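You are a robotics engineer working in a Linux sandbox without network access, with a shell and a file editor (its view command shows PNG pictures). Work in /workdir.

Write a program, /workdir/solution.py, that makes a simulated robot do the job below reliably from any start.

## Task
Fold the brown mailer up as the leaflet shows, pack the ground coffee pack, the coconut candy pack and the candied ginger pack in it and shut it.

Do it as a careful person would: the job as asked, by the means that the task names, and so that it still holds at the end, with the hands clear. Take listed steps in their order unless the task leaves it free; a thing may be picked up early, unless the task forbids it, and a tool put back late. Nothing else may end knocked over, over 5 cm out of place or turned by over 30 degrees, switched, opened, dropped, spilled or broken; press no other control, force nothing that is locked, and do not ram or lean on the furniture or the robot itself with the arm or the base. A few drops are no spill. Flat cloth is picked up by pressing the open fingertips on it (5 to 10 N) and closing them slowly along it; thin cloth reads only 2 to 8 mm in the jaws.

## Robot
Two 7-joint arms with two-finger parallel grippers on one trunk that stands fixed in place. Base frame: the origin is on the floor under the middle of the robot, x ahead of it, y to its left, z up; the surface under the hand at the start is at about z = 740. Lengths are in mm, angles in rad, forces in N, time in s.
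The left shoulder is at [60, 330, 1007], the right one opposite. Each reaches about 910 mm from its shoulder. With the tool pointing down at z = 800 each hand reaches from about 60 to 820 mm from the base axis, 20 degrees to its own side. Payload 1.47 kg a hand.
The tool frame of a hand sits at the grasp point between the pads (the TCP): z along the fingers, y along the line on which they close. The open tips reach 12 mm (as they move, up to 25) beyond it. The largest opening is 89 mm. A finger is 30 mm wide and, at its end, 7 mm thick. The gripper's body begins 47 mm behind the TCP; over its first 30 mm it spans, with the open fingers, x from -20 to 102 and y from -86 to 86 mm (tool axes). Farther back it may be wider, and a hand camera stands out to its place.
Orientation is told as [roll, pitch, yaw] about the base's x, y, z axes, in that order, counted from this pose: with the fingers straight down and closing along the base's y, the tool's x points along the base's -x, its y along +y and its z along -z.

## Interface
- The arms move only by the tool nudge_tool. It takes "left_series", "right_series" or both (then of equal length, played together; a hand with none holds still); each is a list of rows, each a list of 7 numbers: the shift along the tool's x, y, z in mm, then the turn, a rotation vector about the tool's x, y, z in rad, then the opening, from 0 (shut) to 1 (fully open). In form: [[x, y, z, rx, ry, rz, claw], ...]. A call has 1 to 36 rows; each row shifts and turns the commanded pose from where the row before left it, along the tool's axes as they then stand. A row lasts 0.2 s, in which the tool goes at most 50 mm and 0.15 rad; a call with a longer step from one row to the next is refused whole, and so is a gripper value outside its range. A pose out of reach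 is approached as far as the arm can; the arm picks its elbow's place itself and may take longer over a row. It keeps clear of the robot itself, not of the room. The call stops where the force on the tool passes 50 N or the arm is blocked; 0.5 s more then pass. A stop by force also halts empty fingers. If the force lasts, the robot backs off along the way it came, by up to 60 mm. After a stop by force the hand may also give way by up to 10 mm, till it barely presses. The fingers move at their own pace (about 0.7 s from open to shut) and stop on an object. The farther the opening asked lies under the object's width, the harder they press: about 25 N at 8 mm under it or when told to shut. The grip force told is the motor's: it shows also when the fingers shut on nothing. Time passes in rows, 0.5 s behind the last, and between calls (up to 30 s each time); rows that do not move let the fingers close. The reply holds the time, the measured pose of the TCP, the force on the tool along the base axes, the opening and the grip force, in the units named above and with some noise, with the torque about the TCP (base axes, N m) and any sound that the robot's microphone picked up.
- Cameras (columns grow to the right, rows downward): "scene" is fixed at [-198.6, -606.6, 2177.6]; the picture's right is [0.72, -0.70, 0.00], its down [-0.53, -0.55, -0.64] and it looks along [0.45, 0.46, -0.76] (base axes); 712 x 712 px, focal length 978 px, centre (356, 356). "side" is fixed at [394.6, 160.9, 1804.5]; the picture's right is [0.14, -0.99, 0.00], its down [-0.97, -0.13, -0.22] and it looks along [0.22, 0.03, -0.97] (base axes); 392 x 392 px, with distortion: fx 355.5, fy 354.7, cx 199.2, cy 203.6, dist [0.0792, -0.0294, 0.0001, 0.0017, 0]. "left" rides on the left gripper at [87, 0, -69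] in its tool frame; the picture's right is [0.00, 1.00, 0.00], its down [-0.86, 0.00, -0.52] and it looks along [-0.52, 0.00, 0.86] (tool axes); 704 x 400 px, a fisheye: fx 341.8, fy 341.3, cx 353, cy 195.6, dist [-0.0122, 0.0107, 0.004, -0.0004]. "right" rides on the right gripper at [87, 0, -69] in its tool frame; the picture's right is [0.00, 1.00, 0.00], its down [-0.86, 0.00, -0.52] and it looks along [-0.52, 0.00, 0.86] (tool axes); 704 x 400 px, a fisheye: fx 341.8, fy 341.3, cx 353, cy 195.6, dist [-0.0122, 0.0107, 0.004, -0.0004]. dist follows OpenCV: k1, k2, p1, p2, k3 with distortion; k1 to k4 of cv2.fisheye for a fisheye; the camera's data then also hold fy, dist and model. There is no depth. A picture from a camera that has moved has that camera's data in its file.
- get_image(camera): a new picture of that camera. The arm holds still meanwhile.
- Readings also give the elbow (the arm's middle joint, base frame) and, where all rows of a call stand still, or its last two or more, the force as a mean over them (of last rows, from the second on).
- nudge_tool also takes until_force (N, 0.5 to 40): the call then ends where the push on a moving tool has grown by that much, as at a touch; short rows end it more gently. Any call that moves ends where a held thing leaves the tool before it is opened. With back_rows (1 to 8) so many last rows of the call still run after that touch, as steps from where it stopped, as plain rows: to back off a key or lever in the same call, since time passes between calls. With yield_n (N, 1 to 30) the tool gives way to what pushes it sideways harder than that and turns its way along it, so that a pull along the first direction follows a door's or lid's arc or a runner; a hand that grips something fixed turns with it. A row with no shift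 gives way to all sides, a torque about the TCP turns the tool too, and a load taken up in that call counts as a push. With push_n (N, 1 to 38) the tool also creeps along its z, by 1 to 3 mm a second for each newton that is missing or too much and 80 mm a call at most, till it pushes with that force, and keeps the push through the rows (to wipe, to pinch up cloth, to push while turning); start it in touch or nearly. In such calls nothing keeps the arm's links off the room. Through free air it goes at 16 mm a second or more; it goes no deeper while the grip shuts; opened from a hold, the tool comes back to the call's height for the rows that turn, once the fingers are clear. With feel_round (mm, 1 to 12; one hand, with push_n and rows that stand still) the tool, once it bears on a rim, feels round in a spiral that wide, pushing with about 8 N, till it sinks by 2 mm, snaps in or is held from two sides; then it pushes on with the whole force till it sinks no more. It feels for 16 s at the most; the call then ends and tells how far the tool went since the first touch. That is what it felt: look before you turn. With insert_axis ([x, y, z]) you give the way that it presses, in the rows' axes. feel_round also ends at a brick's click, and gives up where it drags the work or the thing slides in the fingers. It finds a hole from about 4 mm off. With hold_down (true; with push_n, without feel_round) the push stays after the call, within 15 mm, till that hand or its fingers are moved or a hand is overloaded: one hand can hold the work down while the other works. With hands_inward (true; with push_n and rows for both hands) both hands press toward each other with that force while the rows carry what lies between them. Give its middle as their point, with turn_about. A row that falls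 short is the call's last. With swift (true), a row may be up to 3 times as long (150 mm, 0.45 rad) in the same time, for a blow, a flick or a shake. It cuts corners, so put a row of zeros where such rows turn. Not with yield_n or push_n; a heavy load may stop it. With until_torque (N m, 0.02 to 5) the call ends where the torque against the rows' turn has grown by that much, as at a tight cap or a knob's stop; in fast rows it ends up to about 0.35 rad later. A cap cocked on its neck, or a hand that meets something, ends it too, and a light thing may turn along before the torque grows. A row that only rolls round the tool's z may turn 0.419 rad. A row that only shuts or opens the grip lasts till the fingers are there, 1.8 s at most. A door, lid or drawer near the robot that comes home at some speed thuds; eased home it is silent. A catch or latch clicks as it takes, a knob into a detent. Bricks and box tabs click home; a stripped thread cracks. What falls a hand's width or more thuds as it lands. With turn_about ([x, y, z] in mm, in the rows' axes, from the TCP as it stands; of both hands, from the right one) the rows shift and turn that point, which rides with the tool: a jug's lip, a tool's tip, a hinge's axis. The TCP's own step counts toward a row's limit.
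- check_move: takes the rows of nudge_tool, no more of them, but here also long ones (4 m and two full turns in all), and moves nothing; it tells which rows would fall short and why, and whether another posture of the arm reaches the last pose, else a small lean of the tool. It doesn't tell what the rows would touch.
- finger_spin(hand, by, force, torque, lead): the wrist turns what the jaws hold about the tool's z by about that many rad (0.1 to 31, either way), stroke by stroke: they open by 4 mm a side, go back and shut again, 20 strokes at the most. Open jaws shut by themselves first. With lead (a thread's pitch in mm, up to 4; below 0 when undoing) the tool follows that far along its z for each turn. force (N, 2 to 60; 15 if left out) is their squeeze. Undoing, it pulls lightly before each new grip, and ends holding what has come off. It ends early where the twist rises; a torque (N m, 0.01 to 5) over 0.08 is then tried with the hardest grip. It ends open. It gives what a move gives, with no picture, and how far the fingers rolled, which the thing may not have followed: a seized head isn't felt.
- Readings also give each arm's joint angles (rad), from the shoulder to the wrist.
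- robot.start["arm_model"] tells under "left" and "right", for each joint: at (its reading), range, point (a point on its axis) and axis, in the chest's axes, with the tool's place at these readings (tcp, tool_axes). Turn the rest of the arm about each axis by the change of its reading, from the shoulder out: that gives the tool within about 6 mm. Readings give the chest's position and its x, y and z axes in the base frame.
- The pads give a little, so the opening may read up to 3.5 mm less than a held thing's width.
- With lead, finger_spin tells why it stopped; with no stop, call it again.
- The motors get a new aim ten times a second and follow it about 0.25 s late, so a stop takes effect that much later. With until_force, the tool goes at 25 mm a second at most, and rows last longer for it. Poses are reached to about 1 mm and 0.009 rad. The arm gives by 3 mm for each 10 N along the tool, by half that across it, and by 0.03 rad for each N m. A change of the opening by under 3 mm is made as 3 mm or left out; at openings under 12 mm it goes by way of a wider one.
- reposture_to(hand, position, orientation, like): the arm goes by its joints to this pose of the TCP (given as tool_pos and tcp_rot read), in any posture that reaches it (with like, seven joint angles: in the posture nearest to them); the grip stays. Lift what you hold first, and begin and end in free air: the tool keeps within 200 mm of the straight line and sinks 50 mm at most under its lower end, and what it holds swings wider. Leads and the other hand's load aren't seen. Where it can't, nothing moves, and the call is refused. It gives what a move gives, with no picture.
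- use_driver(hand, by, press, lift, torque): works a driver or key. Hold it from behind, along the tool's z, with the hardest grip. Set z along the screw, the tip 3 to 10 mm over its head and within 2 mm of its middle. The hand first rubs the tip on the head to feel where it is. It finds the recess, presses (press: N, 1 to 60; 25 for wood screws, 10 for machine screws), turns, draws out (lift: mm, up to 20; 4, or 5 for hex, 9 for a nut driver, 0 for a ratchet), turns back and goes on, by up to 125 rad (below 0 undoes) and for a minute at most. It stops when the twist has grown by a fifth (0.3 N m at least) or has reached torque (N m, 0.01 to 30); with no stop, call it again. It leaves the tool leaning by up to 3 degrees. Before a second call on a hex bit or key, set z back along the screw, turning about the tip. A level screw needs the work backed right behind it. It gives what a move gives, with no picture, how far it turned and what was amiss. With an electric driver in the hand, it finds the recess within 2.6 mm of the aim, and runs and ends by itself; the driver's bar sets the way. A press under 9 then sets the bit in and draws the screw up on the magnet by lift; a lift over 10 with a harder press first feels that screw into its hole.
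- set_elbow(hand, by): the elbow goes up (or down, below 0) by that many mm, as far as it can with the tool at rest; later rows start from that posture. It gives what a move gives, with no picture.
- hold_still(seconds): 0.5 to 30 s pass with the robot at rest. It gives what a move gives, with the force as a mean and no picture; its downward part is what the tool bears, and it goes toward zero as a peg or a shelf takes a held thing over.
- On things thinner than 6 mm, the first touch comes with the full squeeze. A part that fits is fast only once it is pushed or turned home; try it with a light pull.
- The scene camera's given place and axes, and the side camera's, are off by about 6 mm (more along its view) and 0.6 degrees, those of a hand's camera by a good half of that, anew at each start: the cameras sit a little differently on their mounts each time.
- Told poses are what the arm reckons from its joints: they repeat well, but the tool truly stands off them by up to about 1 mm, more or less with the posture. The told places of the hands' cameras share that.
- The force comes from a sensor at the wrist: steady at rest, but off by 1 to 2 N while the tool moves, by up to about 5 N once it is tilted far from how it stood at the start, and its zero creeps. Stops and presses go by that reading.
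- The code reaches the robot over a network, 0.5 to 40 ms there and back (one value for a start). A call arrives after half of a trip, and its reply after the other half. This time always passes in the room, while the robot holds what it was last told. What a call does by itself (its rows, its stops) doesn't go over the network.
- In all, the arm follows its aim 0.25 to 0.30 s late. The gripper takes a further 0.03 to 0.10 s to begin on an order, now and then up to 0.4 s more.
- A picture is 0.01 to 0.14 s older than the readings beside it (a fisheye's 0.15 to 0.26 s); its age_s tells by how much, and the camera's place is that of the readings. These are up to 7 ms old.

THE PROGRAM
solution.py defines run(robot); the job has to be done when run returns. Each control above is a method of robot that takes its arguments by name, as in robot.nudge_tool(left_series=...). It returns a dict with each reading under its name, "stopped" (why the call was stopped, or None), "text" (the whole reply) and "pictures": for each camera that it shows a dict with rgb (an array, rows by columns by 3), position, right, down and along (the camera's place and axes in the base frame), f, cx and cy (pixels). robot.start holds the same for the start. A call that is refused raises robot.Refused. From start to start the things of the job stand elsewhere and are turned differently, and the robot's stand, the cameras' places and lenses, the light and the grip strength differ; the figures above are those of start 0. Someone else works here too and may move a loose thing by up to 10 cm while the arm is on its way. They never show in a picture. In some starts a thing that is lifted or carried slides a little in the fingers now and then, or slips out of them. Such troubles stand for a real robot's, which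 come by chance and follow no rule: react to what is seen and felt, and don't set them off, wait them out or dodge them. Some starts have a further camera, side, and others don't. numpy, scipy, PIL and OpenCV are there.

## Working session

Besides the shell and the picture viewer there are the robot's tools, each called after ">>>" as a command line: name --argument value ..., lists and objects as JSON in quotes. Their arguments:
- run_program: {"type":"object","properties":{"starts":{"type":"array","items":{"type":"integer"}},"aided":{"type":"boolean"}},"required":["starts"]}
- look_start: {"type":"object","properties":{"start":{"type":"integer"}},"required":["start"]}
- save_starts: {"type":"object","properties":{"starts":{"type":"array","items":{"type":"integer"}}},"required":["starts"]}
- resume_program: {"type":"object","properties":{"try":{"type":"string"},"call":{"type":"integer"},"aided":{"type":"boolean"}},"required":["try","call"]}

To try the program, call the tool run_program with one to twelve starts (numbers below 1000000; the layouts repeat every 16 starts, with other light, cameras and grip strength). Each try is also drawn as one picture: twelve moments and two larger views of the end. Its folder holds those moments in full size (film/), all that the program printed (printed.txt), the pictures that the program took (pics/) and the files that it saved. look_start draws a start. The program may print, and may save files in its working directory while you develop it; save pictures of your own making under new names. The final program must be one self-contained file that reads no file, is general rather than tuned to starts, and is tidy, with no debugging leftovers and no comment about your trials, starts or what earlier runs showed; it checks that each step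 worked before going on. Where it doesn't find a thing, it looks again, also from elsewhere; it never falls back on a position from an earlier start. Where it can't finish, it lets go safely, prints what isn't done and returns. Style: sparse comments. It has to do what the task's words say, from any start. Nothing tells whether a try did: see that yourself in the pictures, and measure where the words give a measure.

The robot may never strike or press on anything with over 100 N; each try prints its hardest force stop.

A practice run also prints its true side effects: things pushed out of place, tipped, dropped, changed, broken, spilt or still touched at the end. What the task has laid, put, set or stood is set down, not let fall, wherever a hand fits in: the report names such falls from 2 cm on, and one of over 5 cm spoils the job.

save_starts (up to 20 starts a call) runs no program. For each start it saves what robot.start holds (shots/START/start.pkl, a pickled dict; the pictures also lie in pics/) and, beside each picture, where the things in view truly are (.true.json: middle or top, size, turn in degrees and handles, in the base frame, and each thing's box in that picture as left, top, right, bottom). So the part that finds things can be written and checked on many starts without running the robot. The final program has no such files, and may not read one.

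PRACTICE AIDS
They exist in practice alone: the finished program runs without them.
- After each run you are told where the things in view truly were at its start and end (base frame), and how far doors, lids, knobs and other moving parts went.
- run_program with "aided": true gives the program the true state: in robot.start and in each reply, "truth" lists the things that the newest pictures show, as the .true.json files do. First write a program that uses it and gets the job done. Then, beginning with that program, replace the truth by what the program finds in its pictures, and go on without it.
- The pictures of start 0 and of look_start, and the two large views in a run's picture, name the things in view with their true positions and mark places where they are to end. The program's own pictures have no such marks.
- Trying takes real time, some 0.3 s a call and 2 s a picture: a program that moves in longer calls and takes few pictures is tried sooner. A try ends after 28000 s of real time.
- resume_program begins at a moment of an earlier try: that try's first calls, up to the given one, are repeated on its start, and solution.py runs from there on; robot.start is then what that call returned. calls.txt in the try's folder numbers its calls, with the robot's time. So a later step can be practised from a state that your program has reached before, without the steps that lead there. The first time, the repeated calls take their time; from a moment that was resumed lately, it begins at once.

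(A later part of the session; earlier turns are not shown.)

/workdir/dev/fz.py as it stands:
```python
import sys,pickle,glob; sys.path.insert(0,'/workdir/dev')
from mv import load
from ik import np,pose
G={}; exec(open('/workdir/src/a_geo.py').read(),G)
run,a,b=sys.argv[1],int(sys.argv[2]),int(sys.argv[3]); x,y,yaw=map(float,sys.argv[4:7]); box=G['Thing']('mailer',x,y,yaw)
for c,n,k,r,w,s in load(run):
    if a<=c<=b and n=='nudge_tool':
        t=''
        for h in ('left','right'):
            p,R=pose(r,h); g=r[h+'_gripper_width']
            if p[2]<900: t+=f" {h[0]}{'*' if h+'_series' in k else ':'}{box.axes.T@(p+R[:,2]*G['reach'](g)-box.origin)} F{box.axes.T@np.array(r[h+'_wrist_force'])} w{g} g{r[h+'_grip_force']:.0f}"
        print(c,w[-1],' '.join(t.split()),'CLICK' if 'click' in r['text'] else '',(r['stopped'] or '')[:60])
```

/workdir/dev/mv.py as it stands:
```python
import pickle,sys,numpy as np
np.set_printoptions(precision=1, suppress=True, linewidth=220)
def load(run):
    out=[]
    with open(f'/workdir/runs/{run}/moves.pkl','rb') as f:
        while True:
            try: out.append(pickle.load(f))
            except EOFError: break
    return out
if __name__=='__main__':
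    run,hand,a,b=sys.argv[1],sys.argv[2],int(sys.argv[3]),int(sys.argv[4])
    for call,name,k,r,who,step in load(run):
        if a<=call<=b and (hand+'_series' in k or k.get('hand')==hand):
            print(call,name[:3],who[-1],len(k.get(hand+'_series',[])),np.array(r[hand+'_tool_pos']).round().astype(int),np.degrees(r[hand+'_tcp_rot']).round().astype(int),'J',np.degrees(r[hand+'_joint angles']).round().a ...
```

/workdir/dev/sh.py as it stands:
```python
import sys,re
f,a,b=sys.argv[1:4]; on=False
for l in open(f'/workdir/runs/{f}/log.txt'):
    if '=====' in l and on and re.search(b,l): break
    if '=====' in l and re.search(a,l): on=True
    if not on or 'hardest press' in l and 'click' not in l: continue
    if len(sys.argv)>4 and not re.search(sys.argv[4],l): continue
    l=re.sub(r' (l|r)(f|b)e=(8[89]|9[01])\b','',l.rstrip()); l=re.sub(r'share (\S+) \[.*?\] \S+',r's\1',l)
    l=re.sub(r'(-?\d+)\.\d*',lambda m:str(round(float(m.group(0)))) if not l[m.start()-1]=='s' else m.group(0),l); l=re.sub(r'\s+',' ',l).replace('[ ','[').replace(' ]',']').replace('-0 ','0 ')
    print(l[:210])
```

```bash
cd /workdir; for s in 16 21 30; do echo "#### $s"; python3 dev/sh.py 056_start$s "crease the tuck" "zzz" | cut -c1-190 | head -42; done
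```

```text
#### 16
[525] ===== crease the tuck flap t=941 edge 429 clicks 2
[527] pinch:954 t=945 l:[-100 -15 33] F[0 0 -1] w28
[538] look45 mailer x1 s0.88 f=90 b=89 lw=97 lo=89 lt=90 li=90 rw=98 ro=89 rt=90 ri=90 ERR [0 1] 0 TRUE f=90 b=89 lw=95 lo=90 lt=92 li=88 rw=79 ri=86 tilt 0
[539] reposture right [-83 28 96 108 -29 77 -99] t 960
[542] crease_tuck:1132 t=966 l:[-99 -16 32] F[-1 -1 4] w10 r:[0 52 180] F[0 0 -1] w40
[545] crease_tuck:1134 t=979 l:[-99 -14 32] F[1 3 3] w10 r:[-1 62 150] F[-1 -2 5] w3
[546] crease_tuck:1135 t=981 l:[-99 -15 32] F[0 1 3] w10 r:[0 28 165] F[-2 0 4] w3
[548] crease_tuck:1137 t=984 l:[-99 -15 32] F[0 0 4] w10 r:[0 -17 183] F[0 0 0] w30
[554] reposture right [-11 1 10 109 0 70 -121] t 999
[558] look46 mailer x2 s0.88 f=90 b=90 t=63 lw=96 lo=88 lt=90 li=90 rw=80 ro=87 rt=90 ri=90 ERR [1 1] 0 TRUE f=90 b=90 t=64 lw=95 lo=90 lt=91 li=88 rw=79 ro=90 rt=93 ri=86 tilt 0
[558] bend tuck 64 want 64 true 64 age 0
[561] truth [492 -8] -92 f=90 b=90 t=64 lw=95 lo=90 lt=91 li=88 rw=79 ro=90 rt=93 ri=86 [('cof', -56, 5, 13, 1), ('coc', 55, 7, 13, 0), ('gin', 0, 3, 13, 0)]
[561] ===== shut the lid t=1002 edge 429 clicks 2
[562] reposture left [-82 28 96 108 -29 77 -99] t 1008
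[565] press:542 t=1013 l:[-96 -9 67] F[-1 1 -1] w0
[573] look47 mailer x1 s1.00 f=90 b=90 t=63 lw=97 lo=89 lt=90 li=90 rw=98 ro=89 rt=90 ri=90 ERR [1 1] 0 TRUE f=90 b=90 t=64 lw=95 lo=90 lt=91 li=88 rw=79 tilt 0
[574] reposture right [-83 28 96 108 -29 77 -99] t 1025
[578] tuck_in:1154 t=1038 l:[-96 -12 60] F[-1 0 17] w0 r:[20 -44 115] F[2 5 9] w77
[579] tuck_in:1155 t=1040 l:[-95 -12 60] F[-1 -1 17] w0 r:[21 -28 116] F[7 3 11] w61
[580] tuck_in:1157 t=1041 l:[-95 -12 60] F[-1 -1 16] w0 r:[22 -21 112] F[11 0 21] w56
[581] tuck_in:1157 t=1042 l:[-96 -12 60] F[-1 -1 17] w0 r:[22 -15 104] F[9 2 15] w54
[582] tuck_in:1157 t=1044 l:[-96 -12 60] F[-1 -1 17] w0 r:[22 -11 97] F[6 4 9] w52
[583] tuck_in:1157 t=1046 l:[-96 -12 60] F[-1 -1 17] w0 r:[22 -8 94] F[6 4 10] w49
[584] tuck_in:1157 t=1047 l:[-96 -12 60] F[-1 -1 17] w0 r:[20 -13 83] F[4 2 10] w49
[585] tuck_in:1157 t=1049 l:[-96 -12 60] F[-1 -1 17] w0 r:[19 -13 78] F[3 5 14] w53
[586] tuck_in:1158 t=1050 l:[-95 -14 60] F[-3 -4 18] w0 r:[19 -21 81] F[3 15 16] w57
[590] stop: stopped in row 10 (right hand): the force on the tool passed its limit at 53 N (the readin
[590] TROUBLE stopped in row 10 (right hand): the force on the tool passed its limit at 53 N (the readings are from after the stop); the commanded pose is now the measured one ['shut:1169', 
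[593] truth [449 -4] -99 f=90 b=90 l=10 t=111 lw=95 lo=90 lt=93 li=86 rw=79 ro=90 rt=95 ri=85 [('cof', -56, 6, 15, -1), ('coc', 55, 8, 15, -1), ('gin', 0, 4, 15, -1)]
[600] stop: stopped in row 3 (right hand): the held thing left the tool; the commanded pose is now the
[605] reposture left [-10 1 8 109 0 70 -121] t 1080
[607] reposture right [-6 1 5 109 0 70 -121] t 1085
[611] look48 mailer x2 s0.88 f=90 b=94 t=57 lw=101 lo=87 lt=90 li=90 rw=90 ro=89 rt=90 ri=90 ERR [-2 -1] 0 TRUE t=56 lw=95 lo=90 lt=93 li=86 rw=79 ro=90 rt=95 ri=85 tilt 0
[612] reposture left [-82 28 95 108 -29 77 -100] t 1092
[615] press:542 t=1098 l:[-97 -10 64] F[0 0 0] w0
[622] look49 mailer x1 s0.89 f=90 b=93 l=4 t=57 lw=100 lo=88 lt=90 li=90 rw=96 ro=91 rt=90 ri=90 ERR [1 0] 0 TRUE f=90 b=90 l=9 t=56 lw=95 lo=90 lt=95 li=84 rw=79 tilt 0
[623] reposture right [-83 28 96 108 -29 77 -99] t 1109
[627] tuck_in:1154 t=1122 l:[-94 -15 60] F[1 -1 18] w0 r:[20 -43 114] F[2 6 12] w78
[628] tuck_in:1155 t=1124 l:[-94 -14 59] F[3 2 16] w0 r:[20 -29 115] F[2 6 9] w62
[629] tuck_in:1157 t=1125 l:[-94 -14 59] F[3 2 16] w0 r:[20 -23 110] F[8 0 19] w56
[630] tuck_in:1157 t=1127 l:[-94 -14 59] F[2 1 17] w0 r:[20 -17 100] F[6 3 12] w52
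[631] tuck_in:1157 t=1128 l:[-94 -14 59] F[2 1 17] w0 r:[20 -14 95] F[3 3 10] w50
#### 21
[611] ===== crease the tuck flap t=1076 edge 431 clicks 2
[613] pinch:954 t=1081 l:[-100 -15 34] F[0 0 0] w28
[624] look47 mailer x1 s0.93 f=90 b=89 lw=88 lo=89 lt=90 li=90 rw=97 ro=89 rt=90 ri=90 ERR [0 1] 0 TRUE f=90 b=89 lw=87 lo=90 lt=92 li=89 ri=86 tilt 0
[625] reposture right [-82 28 95 107 -29 77 -100] t 1096
[628] crease_tuck:1132 t=1101 l:[-99 -15 34] F[-1 -2 5] w10 r:[1 53 179] F[0 0 0] w40
[631] crease_tuck:1134 t=1114 l:[-100 -14 33] F[0 3 3] w10 r:[-1 62 150] F[-1 -4 2] w3
[632] crease_tuck:1135 t=1117 l:[-100 -15 33] F[-1 1 4] w10 r:[0 28 164] F[-1 0 1] w3
[634] crease_tuck:1137 t=1120 l:[-100 -15 33] F[-1 0 4] w10 r:[0 -16 183] F[0 0 -1] w30
[640] reposture right [-9 1 8 109 0 70 -121] t 1135
[644] look48 mailer x2 s0.88 f=90 b=90 t=62 lw=87 lo=87 lt=90 li=90 rw=83 ro=86 rt=90 ri=90 ERR [0 2] 0 TRUE f=90 b=90 t=62 lw=87 lo=90 lt=91 li=89 rw=84 ro=90 rt=93 ri=86 tilt 0
[644] bend tuck 64 want 64 true 62 age 0
[647] truth [487 9] -88 f=90 b=90 t=62 lw=87 lo=90 lt=91 li=89 rw=84 ro=90 rt=93 ri=86 [('cof', -57, 4, 14, 0), ('coc', 56, 4, 14, 0), ('gin', 1, 4, 14, 1)]
[647] ===== shut the lid t=1137 edge 431 clicks 2
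[648] reposture left [-83 28 95 107 -29 77 -99] t 1143
[651] press:542 t=1149 l:[-98 -10 63] F[-2 -2 -2] w0
[659] look49 mailer x1 s0.99 f=90 b=91 t=62 lw=89 lo=88 lt=90 li=90 rw=97 ro=89 rt=90 ri=90 ERR [0 1] 0 TRUE f=90 b=90 t=62 lw=87 lo=90 lt=91 li=89 rw=84 tilt 0
[660] reposture right [-82 28 95 108 -29 77 -99] t 1161
[664] tuck_in:1154 t=1173 l:[-100 -12 49] F[-2 -2 -3] w0 r:[20 -50 107] F[-1 0 2] w75
[665] tuck_in:1155 t=1175 l:[-100 -12 49] F[-2 -2 -2] w0 r:[20 -34 105] F[0 0 0] w45
[666] tuck_in:1157 t=1176 l:[-100 -12 49] F[-2 -2 -2] w0 r:[20 -29 98] F[0 0 1] w45
[667] tuck_in:1157 t=1178 l:[-100 -12 49] F[-2 -2 -2] w0 r:[19 -21 95] F[-1 -1 5] w46
[668] tuck_in:1157 t=1179 l:[-100 -12 49] F[-2 -2 -2] w0 r:[19 -16 94] F[0 -1 7] w46
[669] tuck_in:1157 t=1180 l:[-100 -12 49] F[-2 -2 -2] w0 r:[19 -12 92] F[0 0 11] w46
[670] tuck_in:1157 t=1182 l:[-100 -12 49] F[-2 -2 -2] w0 r:[18 -12 88] F[3 0 19] w50
[671] tuck_in:1157 t=1183 l:[-100 -12 49] F[-2 -2 -2] w0 r:[18 -13 84] F[5 0 28] w53
[672] tuck_in:1158 t=1184 l:[-100 -12 49] F[-2 -2 -2] w0 r:[17 -27 84] F[5 0 28] w54
[676] shut:1169 t=1191 r:[17 -17 84] F[6 7 48] w54
[677] shut:1171 t=1192 r:[17 -25 86] F[2 4 27] w54
[680] reposture left [-8 1 7 109 0 70 -121] t 1206
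[682] reposture right [-38 1 37 109 -1 70 -120] t 1212
[686] look50 mailer x2 share 0 NONE TRUE f=90 b=90 l=-5 t=93 lw=87 lt=90 rw=84 ro=90 rt=93 ri=86 tilt 1 USED TRUTH
[686] bend lid 0 want 90 true -5 age 0
[686] TROUBLE the lid stands at 0 degrees only ['shut:1173', 'expect:831']
[689] truth [386 -117] 180 f=90 b=90 l=-5 t=93 lw=87 lo=90 lt=90 li=89 rw=84 ro=90 rt=93 ri=86 [('cof', -60, 7, 143, 0), ('coc', 58, 7, 143, 2), ('gin', 0, 6, 143, 1)]
[695] note: ['heard: thud, thud, thud']
[701] look51 mailer x2 share 0 NONE TRUE tilt 97 USED TRUTH
[702] reposture left [-83 28 96 108 -29 77 -99] t 1233
[704] note: ['left hand out of reach, approached as far as the arm can: row 12 (row 12: the arm would meet the other arm; short by 30 mm and 0 rad)']
[704] TROUBLE left hand out of reach, approached as far as the arm can: row 12 (row 12: the arm would meet the other arm; short by 30 mm and 0 rad) ['shut:1165', 'tuck_in:1147', 'go:502', 'm
[707] truth [397 -190] 52 f=90 b=90 l=-5 t=93 lw=87 lo=90 lt=90 li=89 rw=84 ro=90 rt=93 ri=86 [('cof', -92, 78, -714, 56), ('coc', -80, 18, -729, 76), ('gin', -39, 87, -729, -53)]
[710] note: ['left hand out of reach, approached as far as the arm can: row 1 (row 1: the arm would meet the other arm; short by 16 mm and 0 rad)']
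[714] note: ['right hand out of reach, approached as far as the arm can: row 3 (row 3: the arm would meet the other arm; short by 20 mm and 0 rad)']
#### 30
[553] ===== crease the tuck flap t=958 edge 381 clicks 2
[555] pinch:954 t=962 l:[-100 -14 34] F[1 0 0] w28
[561] look47 mailer x1 s0.90 f=90 b=90 lw=101 lo=90 lt=90 li=90 rw=98 ro=89 rt=90 ri=90 ERR [0 1] 0 TRUE f=90 b=89 lw=99 lo=90 lt=92 li=88 ri=86 tilt 0
[562] reposture right [-82 28 95 108 -29 77 -99] t 973
[565] crease_tuck:1132 t=979 l:[-98 -14 33] F[0 -1 4] w10 r:[0 51 179] F[-2 0 0] w40
[568] crease_tuck:1134 t=992 l:[-99 -12 33] F[2 3 3] w10 r:[-1 62 150] F[-4 -5 4] w3
[569] crease_tuck:1135 t=994 l:[-99 -13 33] F[1 1 3] w10 r:[-1 27 163] F[-5 -2 2] w3
[571] crease_tuck:1137 t=998 l:[-99 -14 33] F[1 0 3] w10 r:[0 -17 182] F[-2 -2 -1] w30
[577] reposture right [-8 1 6 109 0 71 -121] t 1012
[581] look48 mailer x2 s0.85 f=90 b=91 t=62 lw=99 lo=88 lt=90 li=90 rw=96 ro=84 rt=90 ri=90 ERR [1 3] 0 TRUE f=90 b=90 t=63 lw=99 lo=90 lt=91 li=88 rw=99 ro=90 rt=93 ri=86 tilt 0
[581] bend tuck 64 want 64 true 63 age 0
[584] truth [492 3] -90 f=90 b=90 t=63 lw=99 lo=90 lt=91 li=88 rw=99 ro=90 rt=93 ri=86 [('cof', -57, 2, 14, 1), ('coc', 55, 7, 14, 0), ('gin', 0, 5, 14, 0)]
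[584] ===== shut the lid t=1015 edge 381 clicks 2
[585] reposture left [-83 28 95 108 -29 77 -99] t 1020
[588] press:542 t=1025 l:[-97 -10 65] F[1 0 0] w0
[596] look49 mailer x1 s1.00 f=90 b=92 t=62 lw=101 lo=90 lt=90 li=90 rw=98 ro=89 rt=90 ri=90 ERR [-1 1] 0 TRUE f=90 b=90 t=63 lw=99 lo=90 lt=91 li=88 rw=99 tilt 0
[597] reposture right [-82 28 96 108 -29 77 -99] t 1037
[601] tuck_in:1154 t=1049 l:[-100 -10 49] F[1 0 0] w0 r:[20 -50 106] F[0 1 3] w76
[602] stop: stopped in row 6 (right hand): the held thing left the tool; the commanded pose is now the
[604] tuck_in:1155 t=1052 l:[-100 -10 49] F[1 0 0] w0 r:[20 -34 106] F[1 0 2] w46
[605] tuck_in:1157 t=1054 l:[-99 -11 49] F[1 0 0] w0 r:[20 -29 98] F[1 -1 1] w46
[606] tuck_in:1157 t=1055 l:[-100 -11 49] F[1 0 0] w0 r:[20 -22 94] F[1 -1 4] w46
[607] tuck_in:1157 t=1057 l:[-100 -11 49] F[1 0 0] w0 r:[19 -16 94] F[1 0 7] w46
[608] tuck_in:1157 t=1058 l:[-100 -11 49] F[1 0 0] w0 r:[19 -12 92] F[3 0 10] w46
[609] tuck_in:1157 t=1060 l:[-100 -11 49] F[1 0 0] w0 r:[19 -13 85] F[2 0 15] w52
[610] tuck_in:1157 t=1061 l:[-100 -11 49] F[0 0 0] w0 r:[18 -14 83] F[6 -1 27] w54
[611] tuck_in:1158 t=1063 l:[-100 -11 49] F[0 0 0] w0 r:[18 -27 83] F[6 1 27] w54
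[615] shut:1169 t=1070 r:[17 -16 84] F[7 7 46] w54
[616] shut:1171 t=1071 r:[18 -24 85] F[3 5 27] w54
[617] stop: stopped in row 3 (right hand): the held thing left the tool; the commanded pose is now the
[618] stop: stopped in row 1 (right hand): the held thing left the tool; the commanded pose is now the
[622] reposture left [-6 0 5 109 0 70 -121] t 1089
[624] reposture right [-14 1 13 109 0 70 -121] t 1094
[628] look50 mailer x2 share 0 NONE TRUE f=90 b=90 l=-4 lw=99 lt=90 rw=99 ro=90 rt=93 ri=86 tilt 5 USED TRUTH
[628] bend lid 0 want 90 true -4 age 0
[628] TROUBLE the lid stands at 0 degrees only ['shut:1173', 'expect:831']
[631] truth [391 -121] 180 f=90 b=90 l=-4 lw=99 lo=90 lt=90 li=89 rw=99 ro=90 rt=93 ri=86 [('cof', -62, 9, 74, -1), ('coc', 58, 11, 74, 1), ('gin', 0, 12, 74, -1)]
[637] note: ['heard: thud, thud, thud, thud']
[643] look51 mailer x2 share 0 NONE TRUE tilt 89 USED TRUTH
[644] reposture left [-83 28 96 108 -29 77 -99] t 1115
[646] note: ['left hand out of reach, approached as far as the arm can: row 13 (row 13: the arm would meet the other arm; short by 19 mm and 0 rad)']
[646] TROUBLE left hand out of reach, approached as far as the arm can: row 13 (row 13: the arm would meet the other arm; short by 19 mm and 0 rad) ['shut:1165', 'tuck_in:1147', 'go:502', 'm
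```

```bash
cd /workdir; for s in 16 17 18 19 20 21 26 28 30 31; do echo "#### $s"; grep -E "bend (left|right) (wing|front ear)|bend tuck|bend lid|bend front|bend back" runs/056_start$s/log.txt | sed -E 's/ +bend//; s/want [0-9]+ //; s/age [0-9]+//' | tr '\n' ';' | cut -c1-600; echo; grep "  truth" runs/056_start$s/log.txt | tail -1 | cut -c1-200; done
```

```text
#### 16
[157] back 55 true 54.4 ;[186] front 82 true 82.5 ;[211] back 80 true 140.9 ;[238] left front ear 88 true 89.4 ;[238] back 74 true 73.5 ;[269] right front ear 88 true 89.1 ;[269] back 74 true 72.7 ;[500] left wing 96 true 95.2 ;[525] right wing 83 true 78.7 ;[558] tuck 64 true 63.5 ;

[666]   truth [247. -60.] -31.0 f=90 b=90 l=8 t=77 lfe=89 lbe=89 lw=95 lo=90 lt=95 li=84 rfe=89 rbe=89 rw=79 ro=90 rt=95 ri=84 [('cof', -22, 100, -685, 1), ('coc', 76, 86, -698, -42), ('gin', 38, 112,
#### 17
[129] back 55 true 55.6 ;[156] front 82 true 80.6 ;[179] back 80 true 141.6 ;[211] left front ear 88 true 88.5 ;[211] back 74 true 73.7 ;[241] right front ear 88 true 89.8 ;[241] back 74 true 73.8 ;[495] left wing 96 true 98.9 ;[519] right wing 83 true 77.9 ;[546] tuck 43 true 62.3 ;[594] tuck 38 true 82.7 ;[640] tuck 30 true 87.3 ;

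[643]   truth [493.    0.7] -88.3 f=90 b=91 t=87 lfe=89 lbe=89 lw=98 lo=90 lt=90 li=89 rfe=89 rbe=89 rw=78 ro=90 rt=93 ri=86 [('cof', -57, 2, 14, -1), ('coc', 54, 5, 14, 0), ('gin', 0, 4, 14, 0)]
#### 18
[161] back 55 true 53.8 ;[189] front 82 true 81.1 ;[214] back 80 true 140.8 ;[241] left front ear 88 true 87.4 ;[241] back 74 true 72.0 ;[271] right front ear 88 true 87.3 ;[271] back 74 true 72.1 ;[492] left wing 77 true 81.9 ;[530] left wing 96 true 102.4 ;[555] right wing 96 true 99.1 ;[582] tuck 64 true 62.5 ;[627] lid 90 true 91.4 ;[627] tuck 90 true 88.1 ;[627] left wing 96 true 102.3 ;[627] right wing 96 true 99.0 ;

[630]   truth [490.7   3.3] -90.9 f=89 b=91 l=91 t=88 lfe=89 lbe=89 lw=102 lo=90 lt=95 li=84 rfe=89 rbe=89 rw=99 ro=90 rt=92 ri=87 [('cof', -55, 2, 14, 1), ('coc', 60, 6, 14, 1), ('gin', 2, 5, 14, 0)]
#### 19
[158] back 55 true 53.9 ;[189] front 82 true 81.8 ;[215] back 80 true 140.3 ;[245] left front ear 88 true 88.7 ;[245] back 74 true 71.9 ;[273] right front ear 88 true 87.8 ;[273] back 74 true 72.0 ;[577] left wing 90 true 83.0 ;[603] right wing 90 true 87.0 ;[631] tuck 64 true 63.5 ;[676] lid 90 true 87.3 ;[676] tuck 90 true 92.2 ;[676] left wing 96 true 89.6 ;[676] right wing 96 true 88.7 ;

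[679]   truth [539.  -1.] -93.3 f=89 b=91 l=87 t=92 lfe=89 lbe=89 lw=90 lo=90 lt=91 li=88 rfe=89 rbe=89 rw=89 ro=90 rt=93 ri=86 [('cof', -56, 5, 14, 0), ('coc', 54, 3, 14, -1), ('gin', 0, 4, 14, -1)]
#### 20
[147] back 55 true 53.9 ;[175] front 82 true 82.2 ;[200] back 80 true 81.4 ;[229] left front ear 88 true 87.1 ;[229] back 74 true 71.6 ;[259] right front ear 88 true 89.1 ;[259] back 74 true 71.9 ;[511] left wing 96 true 97.8 ;[537] right wing 90 true 92.7 ;[566] tuck 64 true 62.2 ;[611] lid 90 true 91.4 ;[611] tuck 90 true 88.1 ;[611] left wing 96 true 97.8 ;[611] right wing 96 true 92.7 ;

[614]   truth [490.3   4. ] -90.9 f=89 b=91 l=91 t=88 lfe=89 lbe=89 lw=98 lo=90 lt=90 li=89 rfe=89 rbe=89 rw=93 ro=90 rt=93 ri=86 [('cof', -59, 5, 14, 0), ('coc', 54, 6, 14, 1), ('gin', 0, 5, 14, 0)]
#### 21
[240] back 55 true 53.9 ;[268] front 82 true 80.7 ;[293] back 80 true 139.7 ;[323] left front ear 88 true 87.9 ;[323] back 74 true 72.4 ;[353] right front ear 88 true 87.5 ;[353] back 74 true 71.8 ;[580] left wing 90 true 86.6 ;[611] right wing 83 true 83.5 ;[644] tuck 64 true 62.5 ;[686] lid 0 true -5.2 ;

[727]   truth [ 397. -190.] 52.0 f=90 b=90 l=-5 t=93 lfe=89 lbe=89 lw=87 lo=90 lt=90 li=89 rfe=89 rbe=89 rw=84 ro=90 rt=93 ri=86 [('cof', -92, 78, -714, 56), ('coc', -80, 18, -729, 76), ('gin', -39, 8
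#### 26
[214] back 55 true 53.7 ;[243] front 82 true 81.9 ;[269] back 80 true 139.7 ;[296] left front ear 88 true 88.1 ;[296] back 74 true 71.7 ;[330] right front ear 88 true 89.3 ;[330] back 74 true 72.2 ;[562] left wing 83 true 86.6 ;[593] right wing 90 true 87.0 ;[627] tuck 64 true 63.3 ;

[689]   truth [541.3  -9.2] -89.3 f=90 b=90 t=63 lfe=89 lbe=89 lw=87 lo=90 lt=90 li=89 rfe=89 rbe=89 rw=87 ro=90 rt=93 ri=86 [('cof', -58, 5, 14, 0), ('coc', 54, 3, 14, 0), ('gin', 0, 4, 14, 0)]
#### 28
[132] back 55 true 53.5 ;[159] front 82 true 81.0 ;[184] back 80 true 140.4 ;[211] left front ear 88 true 90.4 ;[211] back 74 true 72.5 ;[239] right front ear 88 true 87.9 ;[239] back 74 true 72.2 ;[467] left wing 96 true 93.9 ;[495] right wing 96 true 90.0 ;[523] tuck 60 true 62.9 ;[569] lid 90 true 91.4 ;[569] tuck 90 true 88.1 ;[569] left wing 96 true 93.9 ;[569] right wing 96 true 90.0 ;

[572]   truth [487.7  -4.3] -93.0 f=89 b=91 l=91 t=88 lfe=89 lbe=89 lw=94 lo=90 lt=92 li=87 rfe=89 rbe=89 rw=90 ro=90 rt=93 ri=86 [('cof', -54, 4, 14, 0), ('coc', 56, 4, 14, 0), ('gin', 2, 3, 14, 0)]
#### 30
[144] back 55 true 53.9 ;[172] front 82 true 82.2 ;[197] back 80 true 140.2 ;[229] left front ear 88 true 88.7 ;[229] back 74 true 71.4 ;[267] right front ear 88 true 88.8 ;[267] back 74 true 71.7 ;[528] left wing 96 true 99.1 ;[553] right wing 96 true 99.1 ;[581] tuck 64 true 62.6 ;[628] lid 0 true -3.5 ;

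[669]   truth [ 456. -152.] 33.0 f=90 b=90 l=-4 lfe=89 lbe=89 lw=99 lo=90 lt=90 li=89 rfe=89 rbe=89 rw=99 ro=90 rt=93 ri=86 [('cof', 16, 115, -726, -71), ('coc', 70, 12, -702, 0), ('gin', 48, 78, -726
#### 31
[200] back 55 true 54.0 ;[228] front 82 true 80.7 ;[253] back 80 true 140.7 ;[286] left front ear 88 true 88.4 ;[286] back 74 true 73.2 ;[319] right front ear 88 true 88.1 ;[319] back 74 true 72.4 ;[560] left wing 96 true 98.5 ;[584] right wing 96 true 99.1 ;[617] tuck 64 true 63.1 ;[662] lid 90 true 89.3 ;[662] tuck 90 true 90.3 ;[662] left wing 96 true 98.5 ;[662] right wing 96 true 99.0 ;

[665]   truth [487.   4.] -92.8 f=89 b=91 l=89 t=90 lfe=89 lbe=89 lw=98 lo=90 lt=91 li=88 rfe=89 rbe=89 rw=99 ro=90 rt=93 ri=86 [('cof', -57, 5, 14, 0), ('coc', 55, 5, 14, 0), ('gin', 1, 5, 14, 0)]
```

```bash
cd /workdir; for s in 16 17 26; do echo "#### $s"; python3 dev/sh.py 056_start$s "fold the left wing" "shut" | grep -v reposture | cut -c1-190 | head -32; done
```

```text
#### 16
[477] ===== fold the left wing t=849 edge 429 clicks 2
[479] pinch:954 t=853 r:[100 -15 34] F[0 0 0] w28
[485] look41 mailer x1 s0.90 f=90 b=90 lo=90 lt=90 li=90 ro=90 rt=90 ri=90 ERR [0 -1] 0 TRUE f=90 b=89 li=86 ro=90 rt=94 ri=86 tilt 0
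[490] fold_wing:1122 t=877 l:[-53 39 111] F[0 -1 -1] w0 r:[99 -12 34] F[0 -1 4] w10
[491] fold_wing:1123 t=881 l:[-161 -21 150] F[-1 0 -1] w0 r:[99 -12 34] F[0 0 3] w10
[500] look42 mailer x2 s0.77 f=90 b=90 lw=94 lo=84 lt=90 li=90 ro=89 rt=90 ri=90 ERR [-1 -4] -1 TRUE f=90 b=89 lw=95 lo=90 lt=93 li=86 ro=90 rt=93 ri=86 tilt 0
[500] bend left wing 96 want 96 true 95 age 0
[500] ===== fold the right wing t=893 edge 429 clicks 2
[502] pinch:954 t=898 l:[-100 -15 34] F[-1 0 -1] w28
[510] look43 mailer x1 s0.86 f=90 b=89 lw=98 lo=90 lt=90 li=90 ro=90 rt=90 ri=90 ERR [-1 0] 0 TRUE f=90 b=89 lw=95 lo=90 lt=93 li=88 ri=86 tilt 0
[515] fold_wing:1122 t=924 l:[-101 -13 33] F[-1 0 4] w10 r:[53 40 111] F[0 -1 0] w0
[516] fold_wing:1123 t=928 l:[-101 -13 33] F[-1 0 3] w10 r:[160 -20 150] F[0 0 0] w0
[525] look44 mailer x2 s0.79 f=90 b=89 lw=96 lo=88 lt=90 li=90 rw=79 ro=86 rt=90 ri=90 ERR [0 1] 0 TRUE f=90 b=89 lw=95 lo=90 lt=92 li=87 rw=79 ro=90 rt=93 ri=86 tilt 0
[525] bend right wing 83 want 96 true 79 age 0
[525] ===== crease the tuck flap t=941 edge 429 clicks 2
[527] pinch:954 t=945 l:[-100 -15 33] F[0 0 -1] w28
[538] look45 mailer x1 s0.88 f=90 b=89 lw=97 lo=89 lt=90 li=90 rw=98 ro=89 rt=90 ri=90 ERR [0 1] 0 TRUE f=90 b=89 lw=95 lo=90 lt=92 li=88 rw=79 ri=86 tilt 0
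[542] crease_tuck:1132 t=966 l:[-99 -16 32] F[-1 -1 4] w10 r:[0 52 180] F[0 0 -1] w40
[545] crease_tuck:1134 t=979 l:[-99 -14 32] F[1 3 3] w10 r:[-1 62 150] F[-1 -2 5] w3
[546] crease_tuck:1135 t=981 l:[-99 -15 32] F[0 1 3] w10 r:[0 28 165] F[-2 0 4] w3
[548] crease_tuck:1137 t=984 l:[-99 -15 32] F[0 0 4] w10 r:[0 -17 183] F[0 0 0] w30
[558] look46 mailer x2 s0.88 f=90 b=90 t=63 lw=96 lo=88 lt=90 li=90 rw=80 ro=87 rt=90 ri=90 ERR [1 1] 0 TRUE f=90 b=90 t=64 lw=95 lo=90 lt=91 li=88 rw=79 ro=90 rt=93 ri=86 tilt 0
[558] bend tuck 64 want 64 true 64 age 0
[561] truth [492 -8] -92 f=90 b=90 t=64 lw=95 lo=90 lt=91 li=88 rw=79 ro=90 rt=93 ri=86 [('cof', -56, 5, 13, 1), ('coc', 55, 7, 13, 0), ('gin', 0, 3, 13, 0)]
#### 17
[472] ===== fold the left wing t=822 edge 229 clicks 2
[474] pinch:954 t=826 r:[100 -15 34] F[0 0 0] w28
[480] look42 mailer x1 s0.92 f=90 b=90 lo=89 lt=90 li=90 ro=88 rt=90 ri=90 ERR [1 0] 0 TRUE f=89 b=89 li=86 ro=90 rt=95 ri=86 tilt 0
[485] fold_wing:1122 t=849 l:[-53 39 112] F[0 -1 0] w0 r:[100 -15 33] F[0 -1 4] w10
[486] fold_wing:1123 t=853 l:[-160 -21 150] F[0 0 -1] w0 r:[100 -15 33] F[0 -2 5] w10
[495] look43 mailer x2 s0.90 f=90 b=90 lw=98 lo=88 lt=90 li=90 ro=87 rt=90 ri=90 ERR [0 0] 0 TRUE f=90 b=89 lw=99 lo=90 lt=93 li=86 ro=90 rt=93 ri=86 tilt 0
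[495] bend left wing 96 want 96 true 99 age 0
[495] ===== fold the right wing t=867 edge 229 clicks 2
[497] pinch:954 t=872 l:[-100 -15 34] F[0 0 0] w28
[504] look44 mailer x1 s0.84 f=90 b=89 lw=99 lo=89 lt=90 li=90 ro=90 rt=90 ri=90 ERR [0 1] 0 TRUE f=90 b=89 lw=99 lo=90 lt=94 li=87 ri=86 tilt 0
[509] fold_wing:1122 t=896 l:[-100 -14 34] F[-1 0 4] w10 r:[52 38 112] F[-1 -1 0] w0
[510] fold_wing:1123 t=900 l:[-100 -14 33] F[-1 1 4] w10 r:[160 -22 150] F[-1 0 0] w0
[519] look45 mailer x2 s0.86 f=90 b=89 lw=98 lo=87 lt=90 li=90 rw=79 ro=87 rt=90 ri=90 ERR [1 1] 0 TRUE f=90 b=89 lw=99 lo=90 lt=92 li=87 rw=78 ro=90 rt=93 ri=86 tilt 0
[519] bend right wing 83 want 96 true 78 age 0
[519] ===== crease the tuck flap t=912 edge 229 clicks 2
[521] pinch:954 t=917 l:[-100 -15 34] F[0 0 0] w28
[526] look46 mailer x1 s0.85 f=90 b=89 lw=99 lo=89 lt=90 li=90 rw=97 ro=89 rt=90 ri=90 ERR [0 2] 0 TRUE f=90 b=89 lw=99 lo=90 lt=93 li=88 ri=86 tilt 0
[530] crease_tuck:1132 t=934 l:[-99 -14 34] F[0 -1 2] w10 r:[-1 51 179] F[-1 0 0] w40
[533] crease_tuck:1134 t=947 l:[-99 -13 34] F[2 3 1] w10 r:[-1 62 150] F[-2 -3 4] w3
[534] crease_tuck:1135 t=949 l:[-99 -14 34] F[1 1 2] w10 r:[-1 26 164] F[-4 0 2] w3
[536] crease_tuck:1137 t=953 l:[-100 -14 34] F[0 0 1] w10 r:[0 -17 183] F[-1 0 0] w30
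[546] look47 mailer x2 s0.78 f=90 b=91 t=63 lw=96 lo=85 lt=90 li=90 rw=80 ro=88 rt=90 ri=90 ERR [0 0] 0 TRUE f=90 b=90 t=62 lw=99 lo=90 lt=92 li=87 rw=78 ro=90 rt=93 ri=86 tilt 0
[546] bend tuck 43 want 64 true 62 age 0
[546] TROUBLE the tuck stands at 43 degrees only ['crease_tuck:1140', 'expect:831']
[549] truth [494 2] -89 f=90 b=90 t=62 lw=99 lo=90 lt=92 li=87 rw=78 ro=90 rt=93 ri=86 [('cof', -56, 3, 14, 0), ('coc', 55, 4, 14, 0), ('gin', 1, 4, 14, 0)]
[561] look48 mailer x2 s0.86 f=90 b=91 t=62 lw=98 lo=87 lt=90 li=90 rw=80 ro=88 rt=90 ri=90 ERR [0 1] 0 TRUE t=62 lw=99 lo=90 lt=92 li=87 rw=78 ro=90 rt=93 ri=86 tilt 0
[563] pinch:954 t=984 l:[-100 -15 34] F[0 0 0] w28
[574] look49 mailer x1 s0.80 f=90 b=91 t=61 lw=100 lo=89 lt=90 li=90 rw=97 ro=89 rt=90 ri=90 ERR [0 2] 0 TRUE f=90 b=90 t=62 lw=99 lo=90 lt=92 li=88 ri=86 tilt 0
[578] crease_tuck:1132 t=1005 l:[-99 -15 34] F[-1 -2 8] w10 r:[0 51 180] F[-1 0 0] w40
[581] crease_tuck:1134 t=1019 l:[-99 -15 34] F[0 0 5] w10 r:[0 63 159] F[2 0 18] w0
[582] crease_tuck:1135 t=1021 l:[-99 -15 33] F[0 0 5] w10 r:[0 26 164] F[0 0 2] w0
[584] crease_tuck:1137 t=1024 l:[-99 -15 33] F[0 -1 6] w10 r:[1 -18 183] F[-1 0 0] w30
#### 26
[538] ===== fold the left wing t=900 edge 477 clicks 2
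[540] pinch:954 t=904 r:[100 -14 34] F[-1 0 0] w28
[547] look41 mailer x1 s0.87 f=90 b=91 lo=90 lt=90 li=90 ro=90 rt=90 ri=90 ERR [0 -1] 0 TRUE f=90 b=90 li=87 ro=90 rt=94 ri=86 tilt 0
[552] fold_wing:1122 t=930 l:[-53 39 111] F[0 -1 0] w0 r:[99 -14 33] F[0 -1 5] w10
[553] fold_wing:1123 t=935 l:[-160 -20 150] F[0 0 0] w0 r:[99 -15 33] F[0 -2 6] w10
[562] look42 mailer x2 s0.81 f=90 b=91 lw=87 lo=84 lt=90 li=90 ro=89 rt=90 ri=90 ERR [0 -2] 0 TRUE f=90 b=89 lw=87 lo=90 lt=93 li=87 ro=90 rt=93 ri=86 tilt 0
[562] bend left wing 83 want 96 true 87 age 0
[562] ===== fold the right wing t=948 edge 477 clicks 2
[564] pinch:954 t=952 l:[-99 -15 34] F[0 0 0] w28
[578] look43 mailer x1 s0.97 f=90 b=89 lw=90 lo=90 lt=90 li=90 ro=90 rt=90 ri=90 ERR [0 3] 0 TRUE f=90 b=89 lw=87 lo=90 lt=93 li=88 ri=86 tilt 0
[583] fold_wing:1122 t=984 l:[-98 -15 33] F[-1 0 4] w10 r:[53 40 111] F[-1 -2 0] w0
[584] fold_wing:1123 t=988 l:[-97 -16 33] F[0 1 2] w10 r:[160 -20 150] F[0 0 1] w0
[593] look44 mailer x2 s0.79 f=90 b=90 lw=84 lo=83 lt=90 li=90 rw=91 ro=89 rt=90 ri=90 ERR [0 -1] 0 TRUE f=90 b=89 lw=87 lo=90 lt=92 li=87 rw=87 ro=90 rt=93 ri=86 tilt 0
[593] bend right wing 90 want 96 true 87 age 0
[593] ===== crease the tuck flap t=1000 edge 477 clicks 2
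[595] pinch:954 t=1005 l:[-100 -15 33] F[0 0 0] w28
[607] look45 mailer x1 s0.99 f=90 b=90 lw=90 lo=90 lt=90 li=90 rw=98 ro=89 rt=90 ri=90 ERR [0 3] 0 TRUE f=90 b=89 lw=87 lo=90 lt=92 li=88 rw=87 ri=86 tilt 0
[611] crease_tuck:1132 t=1028 l:[-97 -15 32] F[0 -1 3] w10 r:[0 54 180] F[-1 0 0] w40
[614] crease_tuck:1134 t=1041 l:[-97 -13 32] F[0 2 3] w10 r:[0 63 150] F[-1 -4 5] w3
[615] crease_tuck:1135 t=1044 l:[-97 -14 32] F[-1 1 3] w10 r:[0 28 164] F[-1 -1 4] w3
[617] crease_tuck:1137 t=1047 l:[-97 -14 32] F[-1 -1 4] w10 r:[0 -17 182] F[-1 -1 0] w30
[627] look46 mailer x2 s0.86 f=90 b=91 t=62 lw=90 lo=89 lt=90 li=90 rw=82 ro=83 rt=90 ri=90 ERR [1 3] 0 TRUE f=90 b=90 t=63 lw=87 lo=90 lt=91 li=88 rw=87 ro=90 rt=93 ri=86 tilt 0
[627] bend tuck 64 want 64 true 63 age 0
[630] truth [541 6] -90 f=90 b=90 t=63 lw=87 lo=90 lt=91 li=88 rw=87 ro=90 rt=93 ri=86 [('cof', -57, 4, 14, 0), ('coc', 56, 4, 14, 0), ('gin', 0, 4, 14, 0)]
```

```bash
cd /workdir; echo 21; python3 dev/fz.py 056_start21 650 665 487 9 -88 | cut -c1-150; echo 30;  python3 dev/fz.py 056_start30 587 602 492 3 -90 | cut -c1-150; echo 26; python3 dev/fz.py 056_start26 632 645 541 6 -90 | cut -c1-150; echo 20; grep "  truth" runs/056_start20/log.txt | tail -2 | cut -c1-60;  python3 dev/fz.py 056_start20 571 600 492 3 -90 | cut -c1-150
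```

```text
21
650 tuck_in:1147 l*[-117. -10.1 83.2] F[-2. -2.4 -2.2] w0.0 g23  
651 feel:521 l*[-100.2 -9.4 63.3] F[-1.9 -1.6 -2.5] w0.0 g22  
652 press:544 l*[-100. -9.8 60.4] F[-2.1 -2.3 0.3] w0.0 g23  
653 bear:537 l*[-99.9 -9.5 59.8] F[-1.1 -0.2 7.1] w0.0 g23  
654 bear:537 l*[-99.8 -9.6 59.4] F[-1.4 0.8 12.7] w0.0 g22  
655 bear:537 l*[-99.8 -9.6 59.2] F[-1.9 0.8 14.4] w0.0 g23  
656 bear:537 l*[-99.7 -9.6 59.1] F[-2.2 0.3 16.4] w0.0 g22  
657 views:764 l:[-99.7 -9.6 59.1] F[-2.4 0.7 16.1] w0.0 g23  
658 views:769 l:[-99.7 -9.6 59.1] F[-2.3 0.3 16.3] w0.0 g23  
660 posture:513 l:[-99.7 -9.7 59.1] F[-3. -0.3 16.7] w0.0 g23  
662 tuck_in:1152 l:[-101.1 -11.3 48.9] F[-2. -2.2 -2.5] w0.0 g23  
663 tuck_in:1153 l:[-101. -11.4 49. ] F[-2.1 -2. -2.4] w0.0 g22 r*[ 19.2 33.1 132.8] F[-0.6 0.1 -0.3] w75.2 g0  
664 tuck_in:1154 l:[-101. -11.4 48.9] F[-2. -2. -2.6] w0.0 g22 r*[ 19.1 -49.1 106.9] F[-0.8 0.3 1.5] w75.2 g1  
665 tuck_in:1155 l:[-101. -11.4 49. ] F[-1.8 -2.1 -2.4] w0.0 g23 r*[ 19.1 -33.6 105.2] F[-0.5 -0.1 0.1] w45.1 g0  
30
587 tuck_in:1147 l*[-117.3 -9.2 84.4] F[ 0.9 -0.2 -0.3] w0.0 g23  
588 feel:521 l*[-99. -9.6 65.1] F[ 0.9 -0.3 -0.4] w0.0 g23  
589 press:544 l*[-99.1 -9.5 61. ] F[ 1.2 -0.1 0.6] w0.0 g22  
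590 bear:537 l*[-99.7 -9.6 60. ] F[2.1 1.4 7.1] w0.0 g22  
591 bear:537 l*[-99.7 -9.8 59.3] F[ 2. 1.3 12.9] w0.0 g22  
592 bear:537 l*[-99.7 -9.7 59.1] F[ 1.8 2.3 16.3] w0.0 g23  
593 bear:537 l*[-99.7 -9.7 59. ] F[ 1.4 2. 18.4] w0.0 g22  
594 views:764 l:[-99.7 -9.8 59. ] F[ 1.4 2.2 18.5] w0.0 g22  
595 views:769 l:[-99.7 -9.8 59. ] F[ 1.3 2.1 18.4] w0.0 g22  
597 posture:513 l:[-99.7 -9.9 58.9] F[ 0.2 1.3 17.5] w0.0 g23  
599 tuck_in:1152 l:[-100.3 -9.9 58.5] F[ 0. 1.3 17. ] w0.0 g23  
600 tuck_in:1153 l:[-100.3 -9.9 58.4] F[-0.3 1.2 17. ] w0.0 g23 r*[ 19.5 31.8 132.9] F[0.9 0.7 0.7] w75.2 g0  
601 tuck_in:1154 l:[-100.4 -12. 49. ] F[ 0.9 -0.1 -0.3] w0.0 g22 r*[ 19.2 -50.6 105.9] F[0. 1.4 2.7] w75.7 g1  
602 tuck_in:1155 l:[-100.4 -12.1 49. ] F[ 0.8 -0.1 -0.3] w0.0 g23 r*[ 19.9 -36.2 103.8] F[ 0.8 -0.1 1. ] w45.5 g0  stopped in row 6 (right hand): the 
26
633 tuck_in:1147 l*[-117.3 -8.8 83.7] F[-0.1 0.5 0.6] w0.0 g22  
634 feel:521 l*[-100.3 -8.8 64.8] F[0. 0.5 0.5] w0.0 g23  
635 press:544 l*[-100.6 -7.5 60.5] F[0. 0.5 0.7] w0.0 g23  
636 bear:537 l*[-101.4 -9.8 55.6] F[-0.6 0.1 0.6] w0.0 g23  
637 bear:537 l*[-101.5 -9.3 52.3] F[-0.3 0.1 0.8] w0.0 g23  
641 release:557 l:[-101.5 -9.3 52.3] F[-0.3 0.3 0.5] w0.0 g23  
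642 jaws:525 l:[-101.5 -9.3 52.3] F[-0.4 0.3 0.4] w0.0 g23  
643 release:560 l:[-101.4 -9.5 52.4] F[0. 0.3 0.4] w0.0 g23  
644 back_off:569 l:[-101.4 -9.5 52.4] F[-0.1 0.1 0.6] w0.0 g22  
645 release:557 l*[-101.4 -9.5 52.4] F[-0.1 0. 0.7] w0.0 g22  
20
[569]   truth [494.7  10.7] -90.2 f=90 b=90 t=62 lfe=89 lbe=
[614]   truth [490.3   4. ] -90.9 f=89 b=91 l=91 t=88 lfe=89
572 tuck_in:1147 l*[-124.6 -8.1 83.9] F[0. 0.3 0.4] w0.0 g20  
573 feel:521 l*[-107.1 -7. 64.7] F[0. 0.3 0.4] w0.0 g20  
574 press:544 l*[-106.9 -7.4 60.7] F[0.2 0.4 0.2] w0.0 g20  
575 bear:537 l*[-107.1 -7.7 60. ] F[0.9 1.9 7.2] w0.0 g19  
576 bear:537 l*[-107.1 -7.8 59.4] F[ 1.2 3.2 13. ] w0.0 g19  
577 bear:537 l*[-107. -7.8 59.2] F[ 0.6 3. 16.6] w0.0 g20  
578 bear:537 l*[-107. -7.8 59.1] F[ 0.1 2.6 18.7] w0.0 g19  
579 views:764 l:[-107. -7.8 59. ] F[ 0.1 2.1 19. ] w0.0 g19  
580 views:769 l:[-107. -7.9 59. ] F[ 0.2 2.6 18.5] w0.0 g19  
582 posture:513 l:[-107. -7.9 59. ] F[-0.1 2.4 18.7] w0.0 g20  
584 tuck_in:1152 l:[-107.1 -7.9 59. ] F[ 0.7 2.5 18.9] w0.0 g19  
585 tuck_in:1153 l:[-107.1 -7.9 59. ] F[-0.1 2.3 18.9] w0.0 g19 r*[ 11.7 36.1 132.3] F[ 0.4 0.4 -0.3] w74.8 g0  
586 tuck_in:1154 l:[-107. -8.1 59. ] F[ 0. 2.4 19.1] w0.0 g20 r*[ 10.2 -46.6 106.1] F[-0.8 3.1 1.4] w75.7 g1  
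587 tuck_in:1155 l:[-107. -8.1 59. ] F[ 0. 2.3 19.1] w0.0 g19 r*[ 10.8 -31.7 105.3] F[-0.4 0.2 1.4] w46.1 g1  
588 tuck_in:1157 l:[-107. -8.1 59. ] F[-0.1 2.5 18.9] w0.0 g19 r*[ 10.5 -26.6 97.4] F[ 0.9 -0.9 2.1] w46.1 g0  
589 tuck_in:1157 l:[-107. -8.1 59. ] F[-0.2 2.4 19. ] w0.0 g19 r*[ 10.2 -20.3 93. ] F[ 0.4 -1.9 2.8] w46.4 g2  
590 tuck_in:1157 l:[-107. -8. 59.] F[ 0. 2.4 18.9] w0.0 g20 r*[ 10.5 -15.9 89.4] F[ 1. -2.8 3.1] w46.4 g2  
591 tuck_in:1157 l:[-107. -8. 59.] F[-0.1 2.4 19.1] w0.0 g20 r*[ 10.3 -12.6 86. ] F[ 0.8 -3.2 3.4] w44.4 g2  
592 tuck_in:1157 l:[-107. -8. 59.] F[-0.1 2.5 18.9] w0.0 g19 r*[ 10. -14.7 77.3] F[ 1.7 -2.8 4.9] w45.2 g2  
593 tuck_in:1157 l:[-107.6 -8.2 58.7] F[-0.8 2.3 17.9] w0.0 g20 r*[ 9.3 -17. 68.9] F[-0.3 -0.6 4.4] w50.3 g3  
594 tuck_in:1158 l:[-108.1 -8. 57.9] F[-0.9 0.6 0.6] w0.0 g20 r*[ 10.3 -28.3 67.7] F[0.6 1.4 1.3] w48.8 g1  stopped in row 5 (right hand): the held th
595 tuck_in:1158 l*[-108.1 -10.7 48.9] F[-1. 0.1 0.9] w0.0 g19 r:[ 10.2 -28.5 67.7] F[0.9 1.4 1.7] w48.8 g1  
596 tuck_in:1158 l:[-107.9 -10.4 48.9] F[-0.2 0.3 0.2] w0.0 g19 r*[ 10.1 -30.6 66.9] F[1.1 2.2 3.5] w49.1 g1  
597 lift:551 l*[-108. -10.6 50. ] F[-0.8 0.2 0.1] w0.0 g20 r:[ 10.1 -30.7 66.9] F[1.1 1.6 3.2] w49.1 g2  
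598 lift:553 l*[-107.3 -10.7 63.9] F[0.2 0.4 0. ] w0.0 g20 r:[ 10. -31.5 66.6] F[1.1 1.3 3.2] w49.1 g1  
599 tuck_in:1160 l*[-161.5 -10.8 89.4] F[0.1 0.3 0.3] w0.0 g20 r:[ 9.9 -31.7 66.3] F[0.9 1.4 2.7] w49.1 g1  
600 shut:1169 l:[-160.6 -10.5 89.4] F[0.3 0.4 0.2] w0.0 g19 r*[ 9.4 -31.6 52.9] F[0.1 0.5 4.3] w49.1 g1  
```

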